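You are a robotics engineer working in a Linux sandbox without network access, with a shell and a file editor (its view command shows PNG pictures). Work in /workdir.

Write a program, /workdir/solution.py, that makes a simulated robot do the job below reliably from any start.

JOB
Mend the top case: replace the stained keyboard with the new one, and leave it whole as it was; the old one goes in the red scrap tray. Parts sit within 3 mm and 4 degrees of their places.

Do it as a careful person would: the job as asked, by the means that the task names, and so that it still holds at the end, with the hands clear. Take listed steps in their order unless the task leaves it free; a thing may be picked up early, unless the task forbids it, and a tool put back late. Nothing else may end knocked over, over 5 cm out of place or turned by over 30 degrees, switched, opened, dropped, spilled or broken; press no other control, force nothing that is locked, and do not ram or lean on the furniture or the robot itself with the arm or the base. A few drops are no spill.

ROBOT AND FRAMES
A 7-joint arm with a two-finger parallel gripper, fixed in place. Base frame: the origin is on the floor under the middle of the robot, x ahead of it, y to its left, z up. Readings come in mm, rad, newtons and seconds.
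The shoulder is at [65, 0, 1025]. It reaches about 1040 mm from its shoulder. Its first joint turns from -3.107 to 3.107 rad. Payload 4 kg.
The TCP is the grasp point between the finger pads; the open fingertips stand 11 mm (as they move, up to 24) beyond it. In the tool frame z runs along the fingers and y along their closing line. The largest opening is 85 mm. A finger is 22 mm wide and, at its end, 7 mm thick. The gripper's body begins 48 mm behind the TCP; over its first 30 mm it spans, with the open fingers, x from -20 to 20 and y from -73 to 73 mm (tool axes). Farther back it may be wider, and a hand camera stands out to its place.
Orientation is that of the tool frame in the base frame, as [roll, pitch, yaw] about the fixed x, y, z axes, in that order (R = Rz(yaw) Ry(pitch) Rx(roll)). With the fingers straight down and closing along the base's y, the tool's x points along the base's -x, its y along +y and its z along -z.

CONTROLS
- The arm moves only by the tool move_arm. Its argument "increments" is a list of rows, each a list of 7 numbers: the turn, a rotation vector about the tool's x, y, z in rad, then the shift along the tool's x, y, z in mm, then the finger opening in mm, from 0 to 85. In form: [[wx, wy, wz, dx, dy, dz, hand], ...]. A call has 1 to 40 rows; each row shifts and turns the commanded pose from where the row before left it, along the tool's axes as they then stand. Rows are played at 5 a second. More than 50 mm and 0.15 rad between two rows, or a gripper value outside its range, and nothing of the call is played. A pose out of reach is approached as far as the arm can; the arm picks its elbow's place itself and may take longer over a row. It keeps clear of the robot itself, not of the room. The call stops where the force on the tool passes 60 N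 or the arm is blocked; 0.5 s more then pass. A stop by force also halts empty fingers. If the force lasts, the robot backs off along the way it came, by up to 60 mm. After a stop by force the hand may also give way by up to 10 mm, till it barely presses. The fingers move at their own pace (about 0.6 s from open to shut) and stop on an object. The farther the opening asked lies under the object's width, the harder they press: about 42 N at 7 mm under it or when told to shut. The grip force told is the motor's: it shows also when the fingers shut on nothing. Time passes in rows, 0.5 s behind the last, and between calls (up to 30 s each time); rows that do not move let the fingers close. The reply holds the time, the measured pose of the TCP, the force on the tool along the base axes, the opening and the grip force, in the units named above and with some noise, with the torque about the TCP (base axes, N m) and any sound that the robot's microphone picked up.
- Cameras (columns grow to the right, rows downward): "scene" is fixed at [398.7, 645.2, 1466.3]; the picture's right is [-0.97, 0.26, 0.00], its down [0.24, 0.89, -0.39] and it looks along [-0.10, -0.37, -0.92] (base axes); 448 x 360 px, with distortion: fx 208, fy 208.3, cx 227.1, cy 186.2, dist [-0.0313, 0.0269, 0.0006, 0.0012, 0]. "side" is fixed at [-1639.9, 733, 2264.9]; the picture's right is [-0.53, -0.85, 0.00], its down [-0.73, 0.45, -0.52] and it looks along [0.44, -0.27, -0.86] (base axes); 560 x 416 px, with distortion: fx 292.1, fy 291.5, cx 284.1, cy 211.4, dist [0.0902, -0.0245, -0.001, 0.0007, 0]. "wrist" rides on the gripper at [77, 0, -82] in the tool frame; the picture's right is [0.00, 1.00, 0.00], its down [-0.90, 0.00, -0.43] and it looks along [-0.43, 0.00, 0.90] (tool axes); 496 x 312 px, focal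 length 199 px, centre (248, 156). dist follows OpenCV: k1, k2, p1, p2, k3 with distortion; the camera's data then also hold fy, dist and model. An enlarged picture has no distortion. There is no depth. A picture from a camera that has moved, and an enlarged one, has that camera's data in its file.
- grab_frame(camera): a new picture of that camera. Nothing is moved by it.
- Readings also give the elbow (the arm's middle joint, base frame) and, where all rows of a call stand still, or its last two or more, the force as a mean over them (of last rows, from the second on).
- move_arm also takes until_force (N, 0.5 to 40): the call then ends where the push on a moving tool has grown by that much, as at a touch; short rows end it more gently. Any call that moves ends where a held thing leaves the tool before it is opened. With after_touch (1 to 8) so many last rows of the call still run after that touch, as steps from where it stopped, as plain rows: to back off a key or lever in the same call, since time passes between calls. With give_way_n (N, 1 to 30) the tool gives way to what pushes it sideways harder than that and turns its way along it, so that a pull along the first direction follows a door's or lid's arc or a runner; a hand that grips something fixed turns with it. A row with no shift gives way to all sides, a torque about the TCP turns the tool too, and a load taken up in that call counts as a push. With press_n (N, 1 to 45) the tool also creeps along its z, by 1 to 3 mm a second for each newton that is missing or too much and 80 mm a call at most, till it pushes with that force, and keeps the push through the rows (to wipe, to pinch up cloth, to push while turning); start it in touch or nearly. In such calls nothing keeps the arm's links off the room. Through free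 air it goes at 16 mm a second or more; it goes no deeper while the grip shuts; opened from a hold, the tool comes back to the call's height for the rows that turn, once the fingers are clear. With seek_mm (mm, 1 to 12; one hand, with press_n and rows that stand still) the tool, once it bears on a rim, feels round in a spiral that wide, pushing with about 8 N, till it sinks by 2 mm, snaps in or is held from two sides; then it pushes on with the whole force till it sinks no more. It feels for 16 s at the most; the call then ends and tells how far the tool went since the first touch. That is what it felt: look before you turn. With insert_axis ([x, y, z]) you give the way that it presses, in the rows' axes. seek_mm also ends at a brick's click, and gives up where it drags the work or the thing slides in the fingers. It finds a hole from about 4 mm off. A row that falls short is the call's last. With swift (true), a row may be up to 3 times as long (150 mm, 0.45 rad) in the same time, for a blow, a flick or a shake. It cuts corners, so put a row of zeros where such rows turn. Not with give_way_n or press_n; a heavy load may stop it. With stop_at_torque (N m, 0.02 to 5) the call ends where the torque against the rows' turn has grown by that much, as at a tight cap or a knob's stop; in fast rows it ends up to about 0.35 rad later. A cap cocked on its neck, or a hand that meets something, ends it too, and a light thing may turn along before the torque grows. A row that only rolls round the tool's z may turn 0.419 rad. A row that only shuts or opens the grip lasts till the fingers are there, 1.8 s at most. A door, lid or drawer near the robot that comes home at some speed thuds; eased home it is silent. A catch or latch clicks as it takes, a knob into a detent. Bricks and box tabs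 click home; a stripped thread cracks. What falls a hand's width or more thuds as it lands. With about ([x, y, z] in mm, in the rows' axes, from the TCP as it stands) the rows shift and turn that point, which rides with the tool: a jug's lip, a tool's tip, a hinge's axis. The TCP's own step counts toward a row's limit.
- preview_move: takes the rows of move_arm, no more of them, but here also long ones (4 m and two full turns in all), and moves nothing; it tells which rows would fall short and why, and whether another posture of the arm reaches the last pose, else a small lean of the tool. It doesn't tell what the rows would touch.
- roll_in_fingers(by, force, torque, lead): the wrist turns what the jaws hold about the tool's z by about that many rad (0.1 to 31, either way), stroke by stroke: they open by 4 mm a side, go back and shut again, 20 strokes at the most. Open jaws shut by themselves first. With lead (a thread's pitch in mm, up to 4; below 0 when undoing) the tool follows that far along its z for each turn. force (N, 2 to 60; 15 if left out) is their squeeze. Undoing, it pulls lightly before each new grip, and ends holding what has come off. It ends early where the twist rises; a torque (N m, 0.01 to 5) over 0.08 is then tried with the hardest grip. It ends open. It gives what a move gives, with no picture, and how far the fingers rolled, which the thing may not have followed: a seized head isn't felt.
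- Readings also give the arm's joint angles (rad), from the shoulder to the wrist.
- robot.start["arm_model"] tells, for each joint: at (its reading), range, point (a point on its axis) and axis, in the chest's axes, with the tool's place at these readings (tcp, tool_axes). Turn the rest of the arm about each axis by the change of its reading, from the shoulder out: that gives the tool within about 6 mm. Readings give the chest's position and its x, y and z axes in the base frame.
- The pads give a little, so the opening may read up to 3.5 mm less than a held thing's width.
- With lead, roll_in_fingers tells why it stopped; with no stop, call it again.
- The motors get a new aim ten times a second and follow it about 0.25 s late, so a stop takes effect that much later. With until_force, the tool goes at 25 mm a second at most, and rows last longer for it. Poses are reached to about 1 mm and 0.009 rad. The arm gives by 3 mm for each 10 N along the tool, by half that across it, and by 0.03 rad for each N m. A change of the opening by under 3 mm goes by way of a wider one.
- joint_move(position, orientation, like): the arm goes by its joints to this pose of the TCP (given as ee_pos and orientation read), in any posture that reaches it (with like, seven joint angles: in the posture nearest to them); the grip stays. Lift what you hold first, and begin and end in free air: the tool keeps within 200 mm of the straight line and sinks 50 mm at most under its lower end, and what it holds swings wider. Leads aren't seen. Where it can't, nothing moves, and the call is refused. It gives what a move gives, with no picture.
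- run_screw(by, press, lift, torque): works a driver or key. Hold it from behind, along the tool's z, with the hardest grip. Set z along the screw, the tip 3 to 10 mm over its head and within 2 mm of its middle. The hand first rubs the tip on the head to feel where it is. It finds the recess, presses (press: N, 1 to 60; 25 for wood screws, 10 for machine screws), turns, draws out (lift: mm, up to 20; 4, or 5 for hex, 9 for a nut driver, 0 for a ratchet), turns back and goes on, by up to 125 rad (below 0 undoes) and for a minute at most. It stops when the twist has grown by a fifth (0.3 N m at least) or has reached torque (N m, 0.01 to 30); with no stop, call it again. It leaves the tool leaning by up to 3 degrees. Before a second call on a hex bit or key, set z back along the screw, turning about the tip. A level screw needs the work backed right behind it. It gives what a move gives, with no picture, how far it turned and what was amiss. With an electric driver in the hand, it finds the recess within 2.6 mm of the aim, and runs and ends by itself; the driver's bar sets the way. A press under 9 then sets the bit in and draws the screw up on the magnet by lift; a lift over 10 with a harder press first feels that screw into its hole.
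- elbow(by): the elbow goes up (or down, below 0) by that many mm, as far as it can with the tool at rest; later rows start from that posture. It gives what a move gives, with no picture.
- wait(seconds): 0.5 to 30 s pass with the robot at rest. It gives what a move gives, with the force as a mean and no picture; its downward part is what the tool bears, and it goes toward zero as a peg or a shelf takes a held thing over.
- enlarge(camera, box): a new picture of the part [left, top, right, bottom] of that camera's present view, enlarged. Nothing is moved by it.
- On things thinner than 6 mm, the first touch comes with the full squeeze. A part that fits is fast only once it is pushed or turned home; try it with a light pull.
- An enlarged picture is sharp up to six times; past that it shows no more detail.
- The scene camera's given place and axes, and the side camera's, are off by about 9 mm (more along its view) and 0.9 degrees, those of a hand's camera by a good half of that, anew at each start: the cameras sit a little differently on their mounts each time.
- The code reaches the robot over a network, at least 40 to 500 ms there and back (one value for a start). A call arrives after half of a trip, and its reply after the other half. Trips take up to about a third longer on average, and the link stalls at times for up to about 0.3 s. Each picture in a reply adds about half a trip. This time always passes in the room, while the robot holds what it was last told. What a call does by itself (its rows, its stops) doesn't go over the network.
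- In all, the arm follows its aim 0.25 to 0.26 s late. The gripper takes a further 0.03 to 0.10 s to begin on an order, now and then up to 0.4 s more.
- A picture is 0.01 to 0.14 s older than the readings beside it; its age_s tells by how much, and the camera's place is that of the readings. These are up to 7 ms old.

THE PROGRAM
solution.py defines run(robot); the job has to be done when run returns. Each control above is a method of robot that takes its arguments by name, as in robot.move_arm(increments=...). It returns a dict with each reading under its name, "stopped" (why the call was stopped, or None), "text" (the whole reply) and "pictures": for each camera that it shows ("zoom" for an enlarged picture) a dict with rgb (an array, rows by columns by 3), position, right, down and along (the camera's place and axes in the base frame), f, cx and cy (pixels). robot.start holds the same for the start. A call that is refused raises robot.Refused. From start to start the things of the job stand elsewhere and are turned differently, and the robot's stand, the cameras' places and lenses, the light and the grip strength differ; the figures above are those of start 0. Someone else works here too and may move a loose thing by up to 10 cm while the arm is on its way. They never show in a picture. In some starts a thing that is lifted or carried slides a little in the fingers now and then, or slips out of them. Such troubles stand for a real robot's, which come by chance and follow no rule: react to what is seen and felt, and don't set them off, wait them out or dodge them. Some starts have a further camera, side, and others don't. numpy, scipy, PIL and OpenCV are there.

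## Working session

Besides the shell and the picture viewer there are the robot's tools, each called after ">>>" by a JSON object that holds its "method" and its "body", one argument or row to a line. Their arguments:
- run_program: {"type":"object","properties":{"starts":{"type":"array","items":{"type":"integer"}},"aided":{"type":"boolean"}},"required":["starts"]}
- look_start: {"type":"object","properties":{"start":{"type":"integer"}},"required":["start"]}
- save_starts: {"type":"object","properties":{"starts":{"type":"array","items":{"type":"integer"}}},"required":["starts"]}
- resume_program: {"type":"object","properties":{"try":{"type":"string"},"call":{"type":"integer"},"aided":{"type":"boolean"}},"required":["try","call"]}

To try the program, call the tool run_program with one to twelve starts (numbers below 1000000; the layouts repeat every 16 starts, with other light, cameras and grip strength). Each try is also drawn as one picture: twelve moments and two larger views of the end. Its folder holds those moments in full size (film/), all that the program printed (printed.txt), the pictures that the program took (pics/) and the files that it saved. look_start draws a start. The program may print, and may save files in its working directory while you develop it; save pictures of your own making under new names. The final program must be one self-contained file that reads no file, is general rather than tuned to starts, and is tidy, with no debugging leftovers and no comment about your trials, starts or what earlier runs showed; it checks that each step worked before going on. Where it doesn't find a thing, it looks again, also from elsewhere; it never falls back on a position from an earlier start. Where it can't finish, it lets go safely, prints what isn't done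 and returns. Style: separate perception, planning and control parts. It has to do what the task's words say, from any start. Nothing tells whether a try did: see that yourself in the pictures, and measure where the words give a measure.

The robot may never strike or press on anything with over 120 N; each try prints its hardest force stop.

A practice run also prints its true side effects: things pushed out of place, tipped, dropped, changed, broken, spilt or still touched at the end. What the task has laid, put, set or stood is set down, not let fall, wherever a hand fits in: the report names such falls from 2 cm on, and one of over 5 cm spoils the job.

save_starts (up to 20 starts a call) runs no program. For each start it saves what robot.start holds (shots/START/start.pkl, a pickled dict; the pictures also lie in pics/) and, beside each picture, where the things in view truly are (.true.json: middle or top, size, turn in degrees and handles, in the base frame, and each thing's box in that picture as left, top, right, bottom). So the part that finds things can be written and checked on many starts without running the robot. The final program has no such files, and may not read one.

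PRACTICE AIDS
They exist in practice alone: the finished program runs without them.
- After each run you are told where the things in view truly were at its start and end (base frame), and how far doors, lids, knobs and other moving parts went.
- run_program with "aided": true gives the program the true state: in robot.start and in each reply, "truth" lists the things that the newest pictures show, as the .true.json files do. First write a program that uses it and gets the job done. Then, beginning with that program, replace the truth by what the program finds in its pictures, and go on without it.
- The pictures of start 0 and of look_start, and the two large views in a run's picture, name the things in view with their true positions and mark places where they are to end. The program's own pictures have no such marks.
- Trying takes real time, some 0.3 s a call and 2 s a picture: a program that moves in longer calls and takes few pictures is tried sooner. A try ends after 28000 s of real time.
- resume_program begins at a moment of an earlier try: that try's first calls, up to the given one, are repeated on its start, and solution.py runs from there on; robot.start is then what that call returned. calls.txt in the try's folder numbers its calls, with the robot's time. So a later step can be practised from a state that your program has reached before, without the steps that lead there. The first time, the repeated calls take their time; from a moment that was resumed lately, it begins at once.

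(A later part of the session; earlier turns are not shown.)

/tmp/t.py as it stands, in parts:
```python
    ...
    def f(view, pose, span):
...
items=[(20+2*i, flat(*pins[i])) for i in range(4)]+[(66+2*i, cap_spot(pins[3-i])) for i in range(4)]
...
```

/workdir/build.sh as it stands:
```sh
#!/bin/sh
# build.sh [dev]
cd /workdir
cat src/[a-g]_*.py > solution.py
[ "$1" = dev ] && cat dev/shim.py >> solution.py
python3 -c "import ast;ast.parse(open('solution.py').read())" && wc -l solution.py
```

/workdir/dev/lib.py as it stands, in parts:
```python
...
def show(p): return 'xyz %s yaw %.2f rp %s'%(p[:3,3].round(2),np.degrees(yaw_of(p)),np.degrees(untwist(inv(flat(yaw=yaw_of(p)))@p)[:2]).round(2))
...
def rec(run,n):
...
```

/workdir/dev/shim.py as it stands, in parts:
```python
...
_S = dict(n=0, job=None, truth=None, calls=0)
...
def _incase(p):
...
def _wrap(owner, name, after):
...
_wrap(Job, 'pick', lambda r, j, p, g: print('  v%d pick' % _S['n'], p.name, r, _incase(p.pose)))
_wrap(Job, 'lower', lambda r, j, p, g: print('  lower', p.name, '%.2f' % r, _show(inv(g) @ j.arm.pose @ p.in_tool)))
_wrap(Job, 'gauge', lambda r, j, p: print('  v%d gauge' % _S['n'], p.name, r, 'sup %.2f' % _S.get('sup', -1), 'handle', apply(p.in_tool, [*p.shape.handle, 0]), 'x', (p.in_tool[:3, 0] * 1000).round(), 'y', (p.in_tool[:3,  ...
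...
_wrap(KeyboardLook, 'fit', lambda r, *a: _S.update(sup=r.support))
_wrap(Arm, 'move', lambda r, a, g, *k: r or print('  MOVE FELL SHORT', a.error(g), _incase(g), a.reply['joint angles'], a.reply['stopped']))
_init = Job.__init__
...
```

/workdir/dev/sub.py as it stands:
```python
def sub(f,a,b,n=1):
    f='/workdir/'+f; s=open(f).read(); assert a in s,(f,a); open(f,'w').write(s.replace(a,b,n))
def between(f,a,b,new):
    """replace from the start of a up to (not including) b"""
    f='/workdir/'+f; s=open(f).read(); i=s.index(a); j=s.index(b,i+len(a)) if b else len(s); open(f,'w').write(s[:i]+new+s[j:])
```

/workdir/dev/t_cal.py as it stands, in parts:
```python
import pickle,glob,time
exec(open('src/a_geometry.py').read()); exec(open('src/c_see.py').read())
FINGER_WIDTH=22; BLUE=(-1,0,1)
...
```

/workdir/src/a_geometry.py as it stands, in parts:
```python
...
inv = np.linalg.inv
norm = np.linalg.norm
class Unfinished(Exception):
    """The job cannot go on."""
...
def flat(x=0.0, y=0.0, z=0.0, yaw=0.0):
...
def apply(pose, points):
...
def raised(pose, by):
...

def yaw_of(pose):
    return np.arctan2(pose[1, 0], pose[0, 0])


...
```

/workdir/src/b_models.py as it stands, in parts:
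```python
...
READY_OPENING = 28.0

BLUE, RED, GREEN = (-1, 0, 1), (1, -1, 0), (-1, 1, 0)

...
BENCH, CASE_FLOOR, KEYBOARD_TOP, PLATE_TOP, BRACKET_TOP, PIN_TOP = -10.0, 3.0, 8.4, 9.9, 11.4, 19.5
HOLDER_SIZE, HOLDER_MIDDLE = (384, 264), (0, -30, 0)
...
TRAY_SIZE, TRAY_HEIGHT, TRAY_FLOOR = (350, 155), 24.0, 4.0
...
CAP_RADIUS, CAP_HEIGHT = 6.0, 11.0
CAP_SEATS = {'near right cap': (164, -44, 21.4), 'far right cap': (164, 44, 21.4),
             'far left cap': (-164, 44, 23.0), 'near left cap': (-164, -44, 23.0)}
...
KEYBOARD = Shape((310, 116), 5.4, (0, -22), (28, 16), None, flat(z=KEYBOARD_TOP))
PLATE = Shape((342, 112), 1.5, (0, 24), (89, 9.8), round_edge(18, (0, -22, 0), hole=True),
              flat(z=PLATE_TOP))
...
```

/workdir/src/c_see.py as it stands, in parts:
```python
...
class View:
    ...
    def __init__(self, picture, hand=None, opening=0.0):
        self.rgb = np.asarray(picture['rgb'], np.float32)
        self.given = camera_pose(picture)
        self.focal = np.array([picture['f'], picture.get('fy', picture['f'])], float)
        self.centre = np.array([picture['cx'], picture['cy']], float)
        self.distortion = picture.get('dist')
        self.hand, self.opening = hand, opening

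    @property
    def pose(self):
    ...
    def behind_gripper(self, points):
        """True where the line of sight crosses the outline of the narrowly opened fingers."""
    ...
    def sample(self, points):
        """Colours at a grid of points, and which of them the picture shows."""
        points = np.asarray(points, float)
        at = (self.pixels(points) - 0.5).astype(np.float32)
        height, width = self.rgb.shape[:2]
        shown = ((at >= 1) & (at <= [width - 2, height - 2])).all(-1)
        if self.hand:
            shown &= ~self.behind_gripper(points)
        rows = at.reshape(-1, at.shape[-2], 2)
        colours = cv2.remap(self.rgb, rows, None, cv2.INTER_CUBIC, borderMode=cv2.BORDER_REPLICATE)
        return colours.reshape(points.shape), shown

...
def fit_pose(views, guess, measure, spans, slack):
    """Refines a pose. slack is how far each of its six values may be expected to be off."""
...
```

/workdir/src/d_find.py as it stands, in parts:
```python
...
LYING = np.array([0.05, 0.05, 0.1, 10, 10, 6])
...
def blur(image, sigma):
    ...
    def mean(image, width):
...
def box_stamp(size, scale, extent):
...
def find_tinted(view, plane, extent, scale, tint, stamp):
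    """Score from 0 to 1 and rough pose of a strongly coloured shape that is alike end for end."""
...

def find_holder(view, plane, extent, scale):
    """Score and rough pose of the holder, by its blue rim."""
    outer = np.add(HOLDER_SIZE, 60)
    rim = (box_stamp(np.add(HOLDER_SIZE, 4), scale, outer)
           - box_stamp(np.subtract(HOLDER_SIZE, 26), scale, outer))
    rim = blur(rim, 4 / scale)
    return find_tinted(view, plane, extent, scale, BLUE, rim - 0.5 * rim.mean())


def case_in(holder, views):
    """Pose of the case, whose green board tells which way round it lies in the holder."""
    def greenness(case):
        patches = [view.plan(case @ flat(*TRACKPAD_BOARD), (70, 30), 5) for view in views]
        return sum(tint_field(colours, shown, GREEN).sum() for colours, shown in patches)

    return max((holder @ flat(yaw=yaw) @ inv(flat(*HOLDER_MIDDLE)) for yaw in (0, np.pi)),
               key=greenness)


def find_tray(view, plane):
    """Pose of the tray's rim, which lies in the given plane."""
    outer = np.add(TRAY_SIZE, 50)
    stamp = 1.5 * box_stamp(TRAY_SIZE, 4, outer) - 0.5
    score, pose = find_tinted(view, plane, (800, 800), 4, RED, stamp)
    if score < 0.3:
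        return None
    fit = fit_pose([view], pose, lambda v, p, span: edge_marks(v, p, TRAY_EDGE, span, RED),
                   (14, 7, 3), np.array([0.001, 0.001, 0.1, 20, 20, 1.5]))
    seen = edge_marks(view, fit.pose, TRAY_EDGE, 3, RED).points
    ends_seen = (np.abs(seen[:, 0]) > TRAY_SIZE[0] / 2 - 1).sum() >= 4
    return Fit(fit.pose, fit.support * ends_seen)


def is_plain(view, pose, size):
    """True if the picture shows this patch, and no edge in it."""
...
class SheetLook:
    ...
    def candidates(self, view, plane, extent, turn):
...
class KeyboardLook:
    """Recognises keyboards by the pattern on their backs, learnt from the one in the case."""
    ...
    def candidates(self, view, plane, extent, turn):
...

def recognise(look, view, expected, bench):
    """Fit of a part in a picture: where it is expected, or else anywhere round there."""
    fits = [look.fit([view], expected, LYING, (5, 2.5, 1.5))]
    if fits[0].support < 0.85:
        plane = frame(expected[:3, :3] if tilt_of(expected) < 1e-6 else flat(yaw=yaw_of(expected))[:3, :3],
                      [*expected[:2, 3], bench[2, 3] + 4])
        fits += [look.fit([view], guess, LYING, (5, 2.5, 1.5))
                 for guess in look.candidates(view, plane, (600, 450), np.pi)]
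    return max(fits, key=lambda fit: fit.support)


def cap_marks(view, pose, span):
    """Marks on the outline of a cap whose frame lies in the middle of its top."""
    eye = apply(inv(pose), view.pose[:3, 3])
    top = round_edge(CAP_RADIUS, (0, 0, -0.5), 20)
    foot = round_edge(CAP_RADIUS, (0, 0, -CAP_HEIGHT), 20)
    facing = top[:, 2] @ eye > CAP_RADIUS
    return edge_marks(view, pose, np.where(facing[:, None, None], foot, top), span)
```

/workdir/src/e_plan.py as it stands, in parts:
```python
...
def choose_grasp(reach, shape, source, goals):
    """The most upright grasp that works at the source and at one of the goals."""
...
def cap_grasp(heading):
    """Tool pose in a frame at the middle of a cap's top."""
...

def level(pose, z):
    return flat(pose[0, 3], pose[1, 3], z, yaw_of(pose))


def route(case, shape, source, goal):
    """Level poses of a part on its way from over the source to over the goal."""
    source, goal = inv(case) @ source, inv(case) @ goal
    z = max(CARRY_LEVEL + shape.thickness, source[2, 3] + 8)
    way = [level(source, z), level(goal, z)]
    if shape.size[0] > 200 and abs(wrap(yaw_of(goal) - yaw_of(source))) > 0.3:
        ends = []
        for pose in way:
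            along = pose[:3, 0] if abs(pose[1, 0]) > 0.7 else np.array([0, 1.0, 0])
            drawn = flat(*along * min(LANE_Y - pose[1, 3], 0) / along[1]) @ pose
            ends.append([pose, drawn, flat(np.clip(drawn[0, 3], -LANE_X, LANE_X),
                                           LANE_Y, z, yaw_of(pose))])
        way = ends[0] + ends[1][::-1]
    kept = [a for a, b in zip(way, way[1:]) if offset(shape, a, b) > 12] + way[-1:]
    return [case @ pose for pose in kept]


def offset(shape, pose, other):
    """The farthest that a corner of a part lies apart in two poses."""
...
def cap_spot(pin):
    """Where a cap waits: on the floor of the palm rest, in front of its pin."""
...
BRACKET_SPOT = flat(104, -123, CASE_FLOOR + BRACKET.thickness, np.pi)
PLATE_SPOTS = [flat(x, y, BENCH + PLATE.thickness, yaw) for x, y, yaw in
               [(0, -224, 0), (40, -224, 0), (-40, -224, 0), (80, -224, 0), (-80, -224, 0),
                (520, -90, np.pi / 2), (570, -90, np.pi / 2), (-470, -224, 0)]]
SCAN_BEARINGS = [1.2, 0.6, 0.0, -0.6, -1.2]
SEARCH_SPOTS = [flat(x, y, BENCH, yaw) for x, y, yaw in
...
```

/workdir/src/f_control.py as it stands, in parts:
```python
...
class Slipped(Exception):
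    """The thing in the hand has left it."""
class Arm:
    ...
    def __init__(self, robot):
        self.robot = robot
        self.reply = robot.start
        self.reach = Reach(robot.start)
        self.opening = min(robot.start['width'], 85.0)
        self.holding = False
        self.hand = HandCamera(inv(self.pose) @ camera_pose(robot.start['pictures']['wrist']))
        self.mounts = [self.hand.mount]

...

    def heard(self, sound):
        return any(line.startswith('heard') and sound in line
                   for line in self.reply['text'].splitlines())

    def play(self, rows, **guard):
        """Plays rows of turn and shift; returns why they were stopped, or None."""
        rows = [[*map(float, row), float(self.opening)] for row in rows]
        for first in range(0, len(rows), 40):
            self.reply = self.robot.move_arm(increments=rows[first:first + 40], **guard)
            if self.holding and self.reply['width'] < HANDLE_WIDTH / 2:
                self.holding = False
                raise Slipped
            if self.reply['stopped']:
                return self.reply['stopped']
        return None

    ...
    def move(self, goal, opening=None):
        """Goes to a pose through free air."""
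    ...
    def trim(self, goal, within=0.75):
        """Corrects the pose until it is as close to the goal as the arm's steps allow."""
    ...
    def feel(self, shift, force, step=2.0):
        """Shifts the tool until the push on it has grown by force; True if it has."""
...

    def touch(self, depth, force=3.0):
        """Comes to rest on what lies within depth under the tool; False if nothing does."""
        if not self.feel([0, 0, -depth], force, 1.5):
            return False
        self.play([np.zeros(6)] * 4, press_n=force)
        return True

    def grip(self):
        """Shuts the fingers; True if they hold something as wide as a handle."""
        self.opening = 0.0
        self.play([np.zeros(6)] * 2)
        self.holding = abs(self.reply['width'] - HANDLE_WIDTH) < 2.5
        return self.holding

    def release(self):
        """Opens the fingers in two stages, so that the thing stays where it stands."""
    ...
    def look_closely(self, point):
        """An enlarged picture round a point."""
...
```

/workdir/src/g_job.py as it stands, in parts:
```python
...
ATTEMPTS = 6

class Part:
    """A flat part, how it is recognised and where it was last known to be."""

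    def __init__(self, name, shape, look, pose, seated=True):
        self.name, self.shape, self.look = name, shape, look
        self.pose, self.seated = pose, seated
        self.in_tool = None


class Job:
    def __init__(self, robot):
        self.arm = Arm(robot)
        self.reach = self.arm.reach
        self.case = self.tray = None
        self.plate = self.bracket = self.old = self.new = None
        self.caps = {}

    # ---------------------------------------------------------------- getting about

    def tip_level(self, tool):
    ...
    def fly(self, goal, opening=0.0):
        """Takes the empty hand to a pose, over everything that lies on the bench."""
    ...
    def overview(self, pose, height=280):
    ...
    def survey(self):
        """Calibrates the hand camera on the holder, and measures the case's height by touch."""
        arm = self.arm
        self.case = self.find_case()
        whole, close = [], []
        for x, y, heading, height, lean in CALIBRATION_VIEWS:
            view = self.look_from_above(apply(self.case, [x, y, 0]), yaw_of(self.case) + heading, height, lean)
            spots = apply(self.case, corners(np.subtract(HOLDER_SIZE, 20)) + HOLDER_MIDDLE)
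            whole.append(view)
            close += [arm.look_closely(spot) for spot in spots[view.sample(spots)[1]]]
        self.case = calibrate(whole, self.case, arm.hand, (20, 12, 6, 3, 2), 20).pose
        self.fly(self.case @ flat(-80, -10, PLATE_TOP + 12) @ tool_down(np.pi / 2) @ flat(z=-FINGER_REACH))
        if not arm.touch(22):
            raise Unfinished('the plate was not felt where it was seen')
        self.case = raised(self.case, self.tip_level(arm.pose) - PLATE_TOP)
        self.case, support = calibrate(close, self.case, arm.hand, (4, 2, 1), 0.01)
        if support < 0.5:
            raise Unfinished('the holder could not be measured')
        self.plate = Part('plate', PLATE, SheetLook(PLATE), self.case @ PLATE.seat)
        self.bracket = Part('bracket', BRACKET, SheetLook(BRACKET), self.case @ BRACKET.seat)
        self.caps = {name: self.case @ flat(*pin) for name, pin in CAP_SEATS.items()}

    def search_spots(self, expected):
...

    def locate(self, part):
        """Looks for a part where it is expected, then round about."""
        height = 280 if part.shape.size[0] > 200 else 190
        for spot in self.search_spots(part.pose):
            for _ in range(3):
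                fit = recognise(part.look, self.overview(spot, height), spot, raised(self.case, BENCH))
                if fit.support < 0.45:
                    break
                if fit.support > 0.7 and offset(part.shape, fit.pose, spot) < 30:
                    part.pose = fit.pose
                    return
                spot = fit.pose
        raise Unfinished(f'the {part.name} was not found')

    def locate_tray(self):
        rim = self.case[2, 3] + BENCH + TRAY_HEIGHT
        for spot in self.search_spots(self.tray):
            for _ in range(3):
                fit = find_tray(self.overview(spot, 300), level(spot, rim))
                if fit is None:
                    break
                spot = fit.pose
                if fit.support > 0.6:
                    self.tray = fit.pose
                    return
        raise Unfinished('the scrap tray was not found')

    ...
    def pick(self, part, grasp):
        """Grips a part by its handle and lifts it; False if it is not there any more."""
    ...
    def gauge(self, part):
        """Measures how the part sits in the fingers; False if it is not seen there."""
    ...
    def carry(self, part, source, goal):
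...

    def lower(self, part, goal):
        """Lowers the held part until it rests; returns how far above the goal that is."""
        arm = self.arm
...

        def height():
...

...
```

View /tmp/m.png

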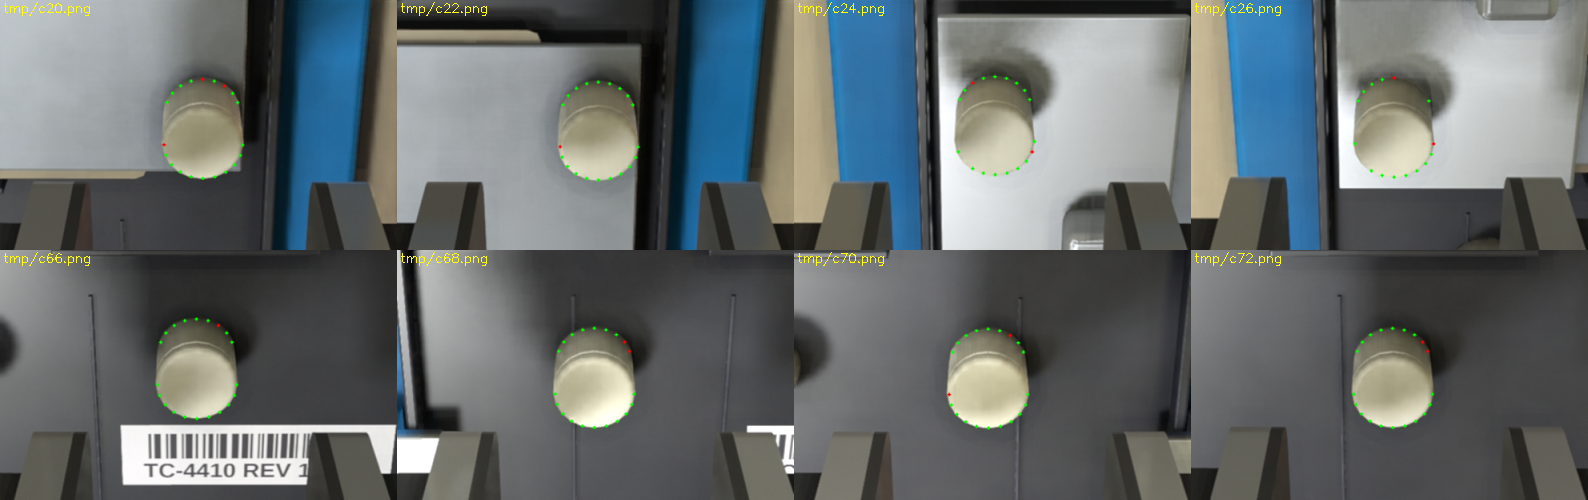

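```bash
cd /workdir && cat > /tmp/e.py <<'EOF'
exec(open('/workdir/dev/sub.py').read())
sub('src/b_models.py',"BLUE, RED, GREEN = (-1, 0, 1), (1, -1, 0), (-1, 1, 0)","BLUE, RED, GREEN, IVORY = (-1, 0, 1), (1, -1, 0), (-1, 1, 0), (1, 1, -1)")
sub('src/d_find.py',"foot, top), span)","foot, top), span, IVORY)")
sub('src/a_geometry.py',"def yaw_of(pose):",'''def level(pose, z):
    return flat(pose[0, 3], pose[1, 3], z, yaw_of(pose))


def yaw_of(pose):''')
between('src/e_plan.py',"def level(pose, z):","def route(","")
# a view can leave out a patch of the bench
sub('src/c_see.py',"        self.hand, self.opening = hand, opening\n","        self.hand, self.opening = hand, opening\n        self.left_out = []         # pose and size of patches that are to be taken as not shown\n")
sub('src/c_see.py',"            shown &= ~self.behind_gripper(points)\n","""            shown &= ~self.behind_gripper(points)
        for pose, size in self.left_out:
            shown &= (2 * np.abs(apply(inv(pose), points)[..., :2]) > size).any(-1)
""")
between('src/d_find.py',"def find_holder(","def case_in(",'''def rim_stamp(size, width, scale):
    outer = np.add(size, 60)
    rim = (box_stamp(np.add(size, 4), scale, outer)
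           - box_stamp(np.subtract(size, 2 * width), scale, outer))
    return blur(rim, 4 / scale)


def find_holder(view, plane, extent, scale):
    """Score and rough pose of the holder, by its blue rim."""
    rim = rim_stamp(HOLDER_SIZE, 13, scale)
    return find_tinted(view, plane, extent, scale, BLUE, rim - 0.5 * rim.mean())


''')
between('src/d_find.py',"    outer = np.add(TRAY_SIZE, 50)","    score, pose = find_tinted",'''    outside = 1 - box_stamp(np.add(TRAY_SIZE, 8), 4, np.add(TRAY_SIZE, 60))
    stamp = rim_stamp(TRAY_SIZE, 16, 4) - 0.5 * outside
''')
between('src/d_find.py',"def recognise(","def cap_marks(",'''def recognise(look, view, expected, bench):
    """Fit of a part in a picture: where it is expected, or else anywhere round there."""
    fits = [look.fit([view], expected, LYING, (5, 2.5, 1.5))]
    if fits[0].support < 0.9:
        fits += [look.fit([view], guess, LYING, (5, 2.5, 1.5))
                 for guess in look.candidates(view, level(expected, bench + 4), (600, 450), np.pi)]
    return max(fits, key=lambda fit: fit.support)


''')
open('/workdir/src/d_find.py','a').write('''

def fit_cap(view, guess):
    return fit_pose([view], guess, cap_marks, (4, 2, 0.8), np.array([1e-3, 1e-3, 1e-3, 5, 5, 0.2]))
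''')
sub('src/f_control.py',"        self.holding = False\n        self.hand = HandCamera","        self.holding = False\n        self.sounds = ''\n        self.hand = HandCamera")
between('src/f_control.py',"    def heard(self, sound):","    def play(","")
sub('src/f_control.py',"            if self.holding and self.reply['width']","""            self.sounds += ''.join(line for line in self.reply['text'].splitlines()
                                   if line.startswith('heard'))
            if self.holding and self.reply['width']""")
between('src/f_control.py',"    def touch(self, depth","    def grip(",'''    def press(self, force, rows=4):
        self.play([np.zeros(6)] * rows, press_n=force)

    def touch(self, depth, force=3.0):
        """Comes to rest on what lies within depth under the tool; False if nothing does."""
        if not self.feel([0, 0, -depth], force, 1.5):
            return False
        self.press(force)
        return True

    def seek(self):
        """Feels round for the holes or the recess that the held thing is to sink into."""
        self.play([np.zeros(6)] * 2, press_n=8, seek_mm=4)

''')
between('src/g_job.py',"class Part:","class Job:",'''class Part:
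    """A flat part, how it is recognised and where it was last known to be."""

    def __init__(self, name, shape, look, pose, seated=True):
        self.name, self.shape, self.look = name, shape, look
        self.pose, self.seated = pose, seated
        self.in_tool = None


class Cap:
    """A cap and the seat on its pin. Its frame lies in the middle of its top."""

    def __init__(self, name, seat, spot):
        self.name, self.seat, self.spot = name, seat, spot
        self.pose, self.seated = seat, True


''')
sub('src/g_job.py',"        self.caps = {}\n","        self.caps = []\n")
sub('src/g_job.py',"        self.caps = {name: self.case @ flat(*pin) for name, pin in CAP_SEATS.items()}\n","""        self.caps = [Cap(name, self.case @ flat(*pin), self.case @ cap_spot(pin))
                     for name, pin in CAP_SEATS.items()]
""")
between('src/g_job.py',"    def locate(self, part):","    def locate_tray(",'''    def locate(self, part):
        """Looks for a part where it is expected, then round about."""
        height = 280 if part.shape.size[0] > 200 else 190
        twins = [other for other in (self.old, self.new)
                 if other and other is not part and other.look is part.look]
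        for spot in self.search_spots(part.pose):
            for _ in range(3):
                view = self.overview(spot, height)
                view.left_out = [(twin.pose, twin.shape.size) for twin in twins]
                fit = recognise(part.look, view, spot, self.case[2, 3] + BENCH)
                if fit.support < 0.45:
                    break
                if fit.support > 0.7 and offset(part.shape, fit.pose, spot) < 30:
                    part.pose = fit.pose
                    return
                spot = fit.pose
        raise Unfinished(f'the {part.name} was not found')

''')
between('src/g_job.py',"    def lower(self, part, goal):",None,'''    def lower(self, part, goal, seek):
        """Lowers the held part until it rests; returns how far above the goal that is."""
        arm = self.arm
        self.gauge(part)

        def height():
            return (arm.pose @ part.in_tool)[2, 3] - goal[2, 3]

        arm.trim(raised(goal, height()) @ inv(part.in_tool), 1.2)
        if not arm.feel([0, 0, 13 - height()], 4, 3):
            arm.trim(raised(goal, 13) @ inv(part.in_tool))
            arm.feel([0, 0, -height() - 5], 4)
            if seek and height() > 0.7:
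                arm.seek()
        return height()

    def shift(self, part, goals, seek):
        """One attempt to move a part to one of the goals; returns the goal that it was left at."""
        choice = choose_grasp(self.reach, part.shape, part.pose, goals)
        if choice is None:
            raise Unfinished(f'the {part.name} is out of reach')
        grasp, goal = choice
        from_seat = part.seated
        if not self.pick(part, grasp):
            return None
        source = part.pose
        self.carry(part, source, goal)
        for _ in range(3):
            height = self.lower(part, goal, seek)
            if height < 2:
                self.arm.release()
                part.pose = goal
                return goal
            self.arm.feel([0, 0, 24 - height], 20, 3)
        self.carry(part, goal, source)
        self.lower(part, source, from_seat)
        self.arm.release()
        return None

    def transfer(self, part, places, arrived, seek=False):
        """Brings a part to one of the poses that places() gives, until arrived(pose) says so."""
        for _ in range(ATTEMPTS):
            goals = places()
            if not part.seated:
                self.locate(part)
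            try:
                goal = self.shift(part, goals, seek)
            except Slipped:
                print(f'The {part.name} has slipped out of the fingers.')
                part.pose, goal = raised(self.arm.pose @ part.in_tool, -20), None
                self.arm.release()
            part.seated = False
            if goal is not None and arrived(goal):
                return
        raise Unfinished(f'the {part.name} could not be put in its place')

    def lies_at(self, part, goal, tolerance):
        self.locate(part)
        ends = [apply(pose, [[-60, 0, 0], [60, 0, 0]])[:, :2] for pose in (part.pose, goal)]
        return norm(ends[0] - ends[1], axis=1).max() < tolerance

    def park(self, part, goal):
        self.transfer(part, lambda: [goal], lambda _: self.lies_at(part, goal, 8))

    def seat(self, part):
        """Puts a part into its seat; the open fingers then feel whether it lies low enough."""
        def arrived(seat):
            felt = self.arm.feel([0, 0, 4], 10) or not self.arm.touch(10)
            height = self.tip_level(self.arm.pose) - part.shape.seat[2, 3]
            return not felt and height < 1 and self.lies_at(part, seat, 2.5)

        self.transfer(part, lambda: [self.case @ part.shape.seat], arrived, seek=True)
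        part.pose, part.seated = self.case @ part.shape.seat, True

    def plate_place(self):
        for spot in PLATE_SPOTS:
            goal = self.case @ spot
            if (choose_grasp(self.reach, PLATE, self.plate.pose, [goal])
                    and is_plain(self.overview(goal), goal @ flat(y=13), (PLATE.size[0] + 10, 70))):
                return goal
        raise Unfinished('there is no free place for the plate')

    def tray_places(self):
        self.locate_tray()
        depth = TRAY_FLOOR + KEYBOARD.thickness - TRAY_HEIGHT
        return [self.tray @ flat(z=depth, yaw=yaw) for yaw in (0, np.pi)]

    def is_scrapped(self):
        places = self.tray_places()
        self.locate(self.old)
        return min(offset(KEYBOARD, self.old.pose, place) for place in places) < 20

    # ---------------------------------------------------------------- caps

    def take_cap(self, cap):
        """Grips a cap and draws it up; returns its pose in the tool's frame, or None."""
        arm = self.arm
        grasp = cap_grasp(np.pi / 2)
        self.fly(raised(cap.pose @ grasp, 32), READY_OPENING)
        fit = fit_cap(arm.look_closely(cap.pose[:3, 3] - [0, 0, CAP_HEIGHT / 2]), cap.pose)
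        if fit.support < 0.5 and not cap.seated:
            return None
        if fit.support >= 0.5:
            cap.pose = level(fit.pose, cap.pose[2, 3])
        if cap.seated:
            cap.seat = cap.pose
        arm.trim(raised(cap.pose @ grasp, 14))
        if arm.feel([0, 0, -14], 4, 3):
            return None
        arm.trim(cap.pose @ grasp)
        if not arm.grip():
            arm.release()
            return None
        in_tool = inv(arm.pose) @ cap.pose
        in_tool[1, 3] = 0
        cap.seated = False
        if arm.feel([0, 0, 14], 35):
            raise Unfinished(f'the {cap.name} does not come off')
        return in_tool

    def bring_cap(self, cap, goal):
        """Takes a cap and lowers it at the goal until it touches; returns as take_cap does."""
        arm = self.arm
        in_tool = self.take_cap(cap)
        if in_tool is None:
            raise Unfinished(f'the {cap.name} was not found')
        z = self.case[2, 3] + PIN_TOP + CAP_HEIGHT + 7
        arm.move(level(cap.pose, z) @ inv(in_tool))
        arm.move(level(goal, z) @ inv(in_tool))
        arm.trim(raised(goal, 12) @ inv(in_tool))
        arm.feel([0, 0, -17], 3, 1.5)
        cap.pose = goal
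        return in_tool

    def remove_cap(self, cap):
        self.bring_cap(cap, cap.spot)
        self.arm.release()

    def refit_cap(self, cap):
        arm = self.arm
        arm.sounds = ''
        in_tool = self.bring_cap(cap, cap.seat)
        if (arm.pose @ in_tool)[2, 3] > cap.seat[2, 3] + 4:
            arm.seek()
        arm.press(20, 8)
        arm.press(3)
        arm.release()
        cap.seated = True
        if 'snap' not in arm.sounds:
            raise Unfinished(f'the {cap.name} did not snap home')

    # ---------------------------------------------------------------- the steps

    def remove_caps(self):
        for cap in self.caps:
            self.remove_cap(cap)

    def remove_bracket(self):
        self.park(self.bracket, self.case @ BRACKET_SPOT)

    def remove_plate(self):
        self.park(self.plate, self.plate_place())

    def scrap_old_keyboard(self):
        seat = self.case @ KEYBOARD.seat
        look = KeyboardLook(self.overview(seat, 230), seat)
        self.old = Part('stained keyboard', KEYBOARD, look, seat)
        self.new = Part('new keyboard', KEYBOARD, look, self.case @ BESIDE_CASE[0], seated=False)
        self.tray = self.case @ BESIDE_CASE[1]
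        self.locate(self.new)
        self.transfer(self.old, self.tray_places, lambda _: self.is_scrapped())

    def fit_new_keyboard(self):
        self.seat(self.new)

    def refit_plate(self):
        self.seat(self.plate)

    def refit_bracket(self):
        self.seat(self.bracket)

    def refit_caps(self):
        for cap in reversed(self.caps):
            self.refit_cap(cap)

    def inspect(self):
        if not self.is_scrapped():
            self.transfer(self.old, self.tray_places, lambda _: self.is_scrapped())
        self.overview(self.case)

    def let_go(self):
        """Sets down whatever is held, right where it is, and takes the hand away."""
        arm = self.arm
        try:
            if arm.holding:
                arm.feel([0, 0, -90], 4)
        except Slipped:
            pass
        arm.release()
        arm.feel([0, 0, 80], 15, 5)


def run(robot):
    job = Job(robot)
    steps = [job.survey, job.remove_caps, job.remove_bracket, job.remove_plate,
             job.scrap_old_keyboard, job.fit_new_keyboard, job.refit_plate, job.refit_bracket,
             job.refit_caps, job.inspect]
    for number, step in enumerate(steps):
        try:
            step()
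        except (Unfinished, Slipped, robot.Refused) as trouble:
            left = ', '.join(later.__name__.replace('_', ' ') for later in steps[number:])
            print(f'Stopped, because {trouble}. Not done: {left}.')
            job.let_go()
            return
    print('The keyboard is replaced.')
''')
sub('src/e_plan.py',"SCAN_BEARINGS = [","BESIDE_CASE = [flat(x, 0, BENCH + KEYBOARD.thickness, np.pi / 2) for x in (-300, 300)]\nSCAN_BEARINGS = [")
sub('src/f_control.py',"raise Slipped\n","raise Slipped('a thing has slipped out of the fingers')\n")
sub('dev/shim.py',"lambda r, j, p, g: print('  lower'","lambda r, j, p, g, *a: print('  lower'")
sub('dev/shim.py',"_wrap(Arm, 'move'","""_wrap(_G, 'fit_cap', lambda r, v, g: print('  v%d cap %.2f' % (_S['n'], r.support), (inv(g) @ r.pose)[:3, 3].round(2), _incase(r.pose)))
_wrap(Arm, 'move'""")
EOF
python3 /tmp/e.py && ./build.sh dev && python3 - <<'EOF'
exec(open('/workdir/dev/lib.py').read())
for n in (38,44,45,74):
    v=rec(12,n); f=find_tray(v,v.case@flat(300,0,14,np.pi/2)); print(n,f and (f.support,show(f.pose)))
EOF
```

```text
1326 solution.py
38 (np.float64(1.0), 'xyz [623.26 251.52 763.38] yaw -145.44 rp [0. 0.]')
44 (np.float64(1.0), 'xyz [623.32 251.84 762.58] yaw -145.34 rp [-0.   -0.02]')
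45 None
74 (np.float64(0.8666666666666667), 'xyz [615.51 263.37 762.91] yaw -145.36 rp [ 0. -0.]')
```

```bash
cd /workdir && cat > /tmp/e.py <<'EOF'
exec(open('/workdir/dev/sub.py').read())
sub('src/g_job.py',"""                spot = fit.pose
                if fit.support > 0.6:
                    self.tray = fit.pose
                    return
""","""                if fit.support > 0.6 and norm(fit.pose[:2, 3] - spot[:2, 3]) < 40:
                    self.tray = fit.pose
                    return
                spot = fit.pose
""")
EOF
python3 /tmp/e.py && ./build.sh dev
```

```text
1326 solution.py
```

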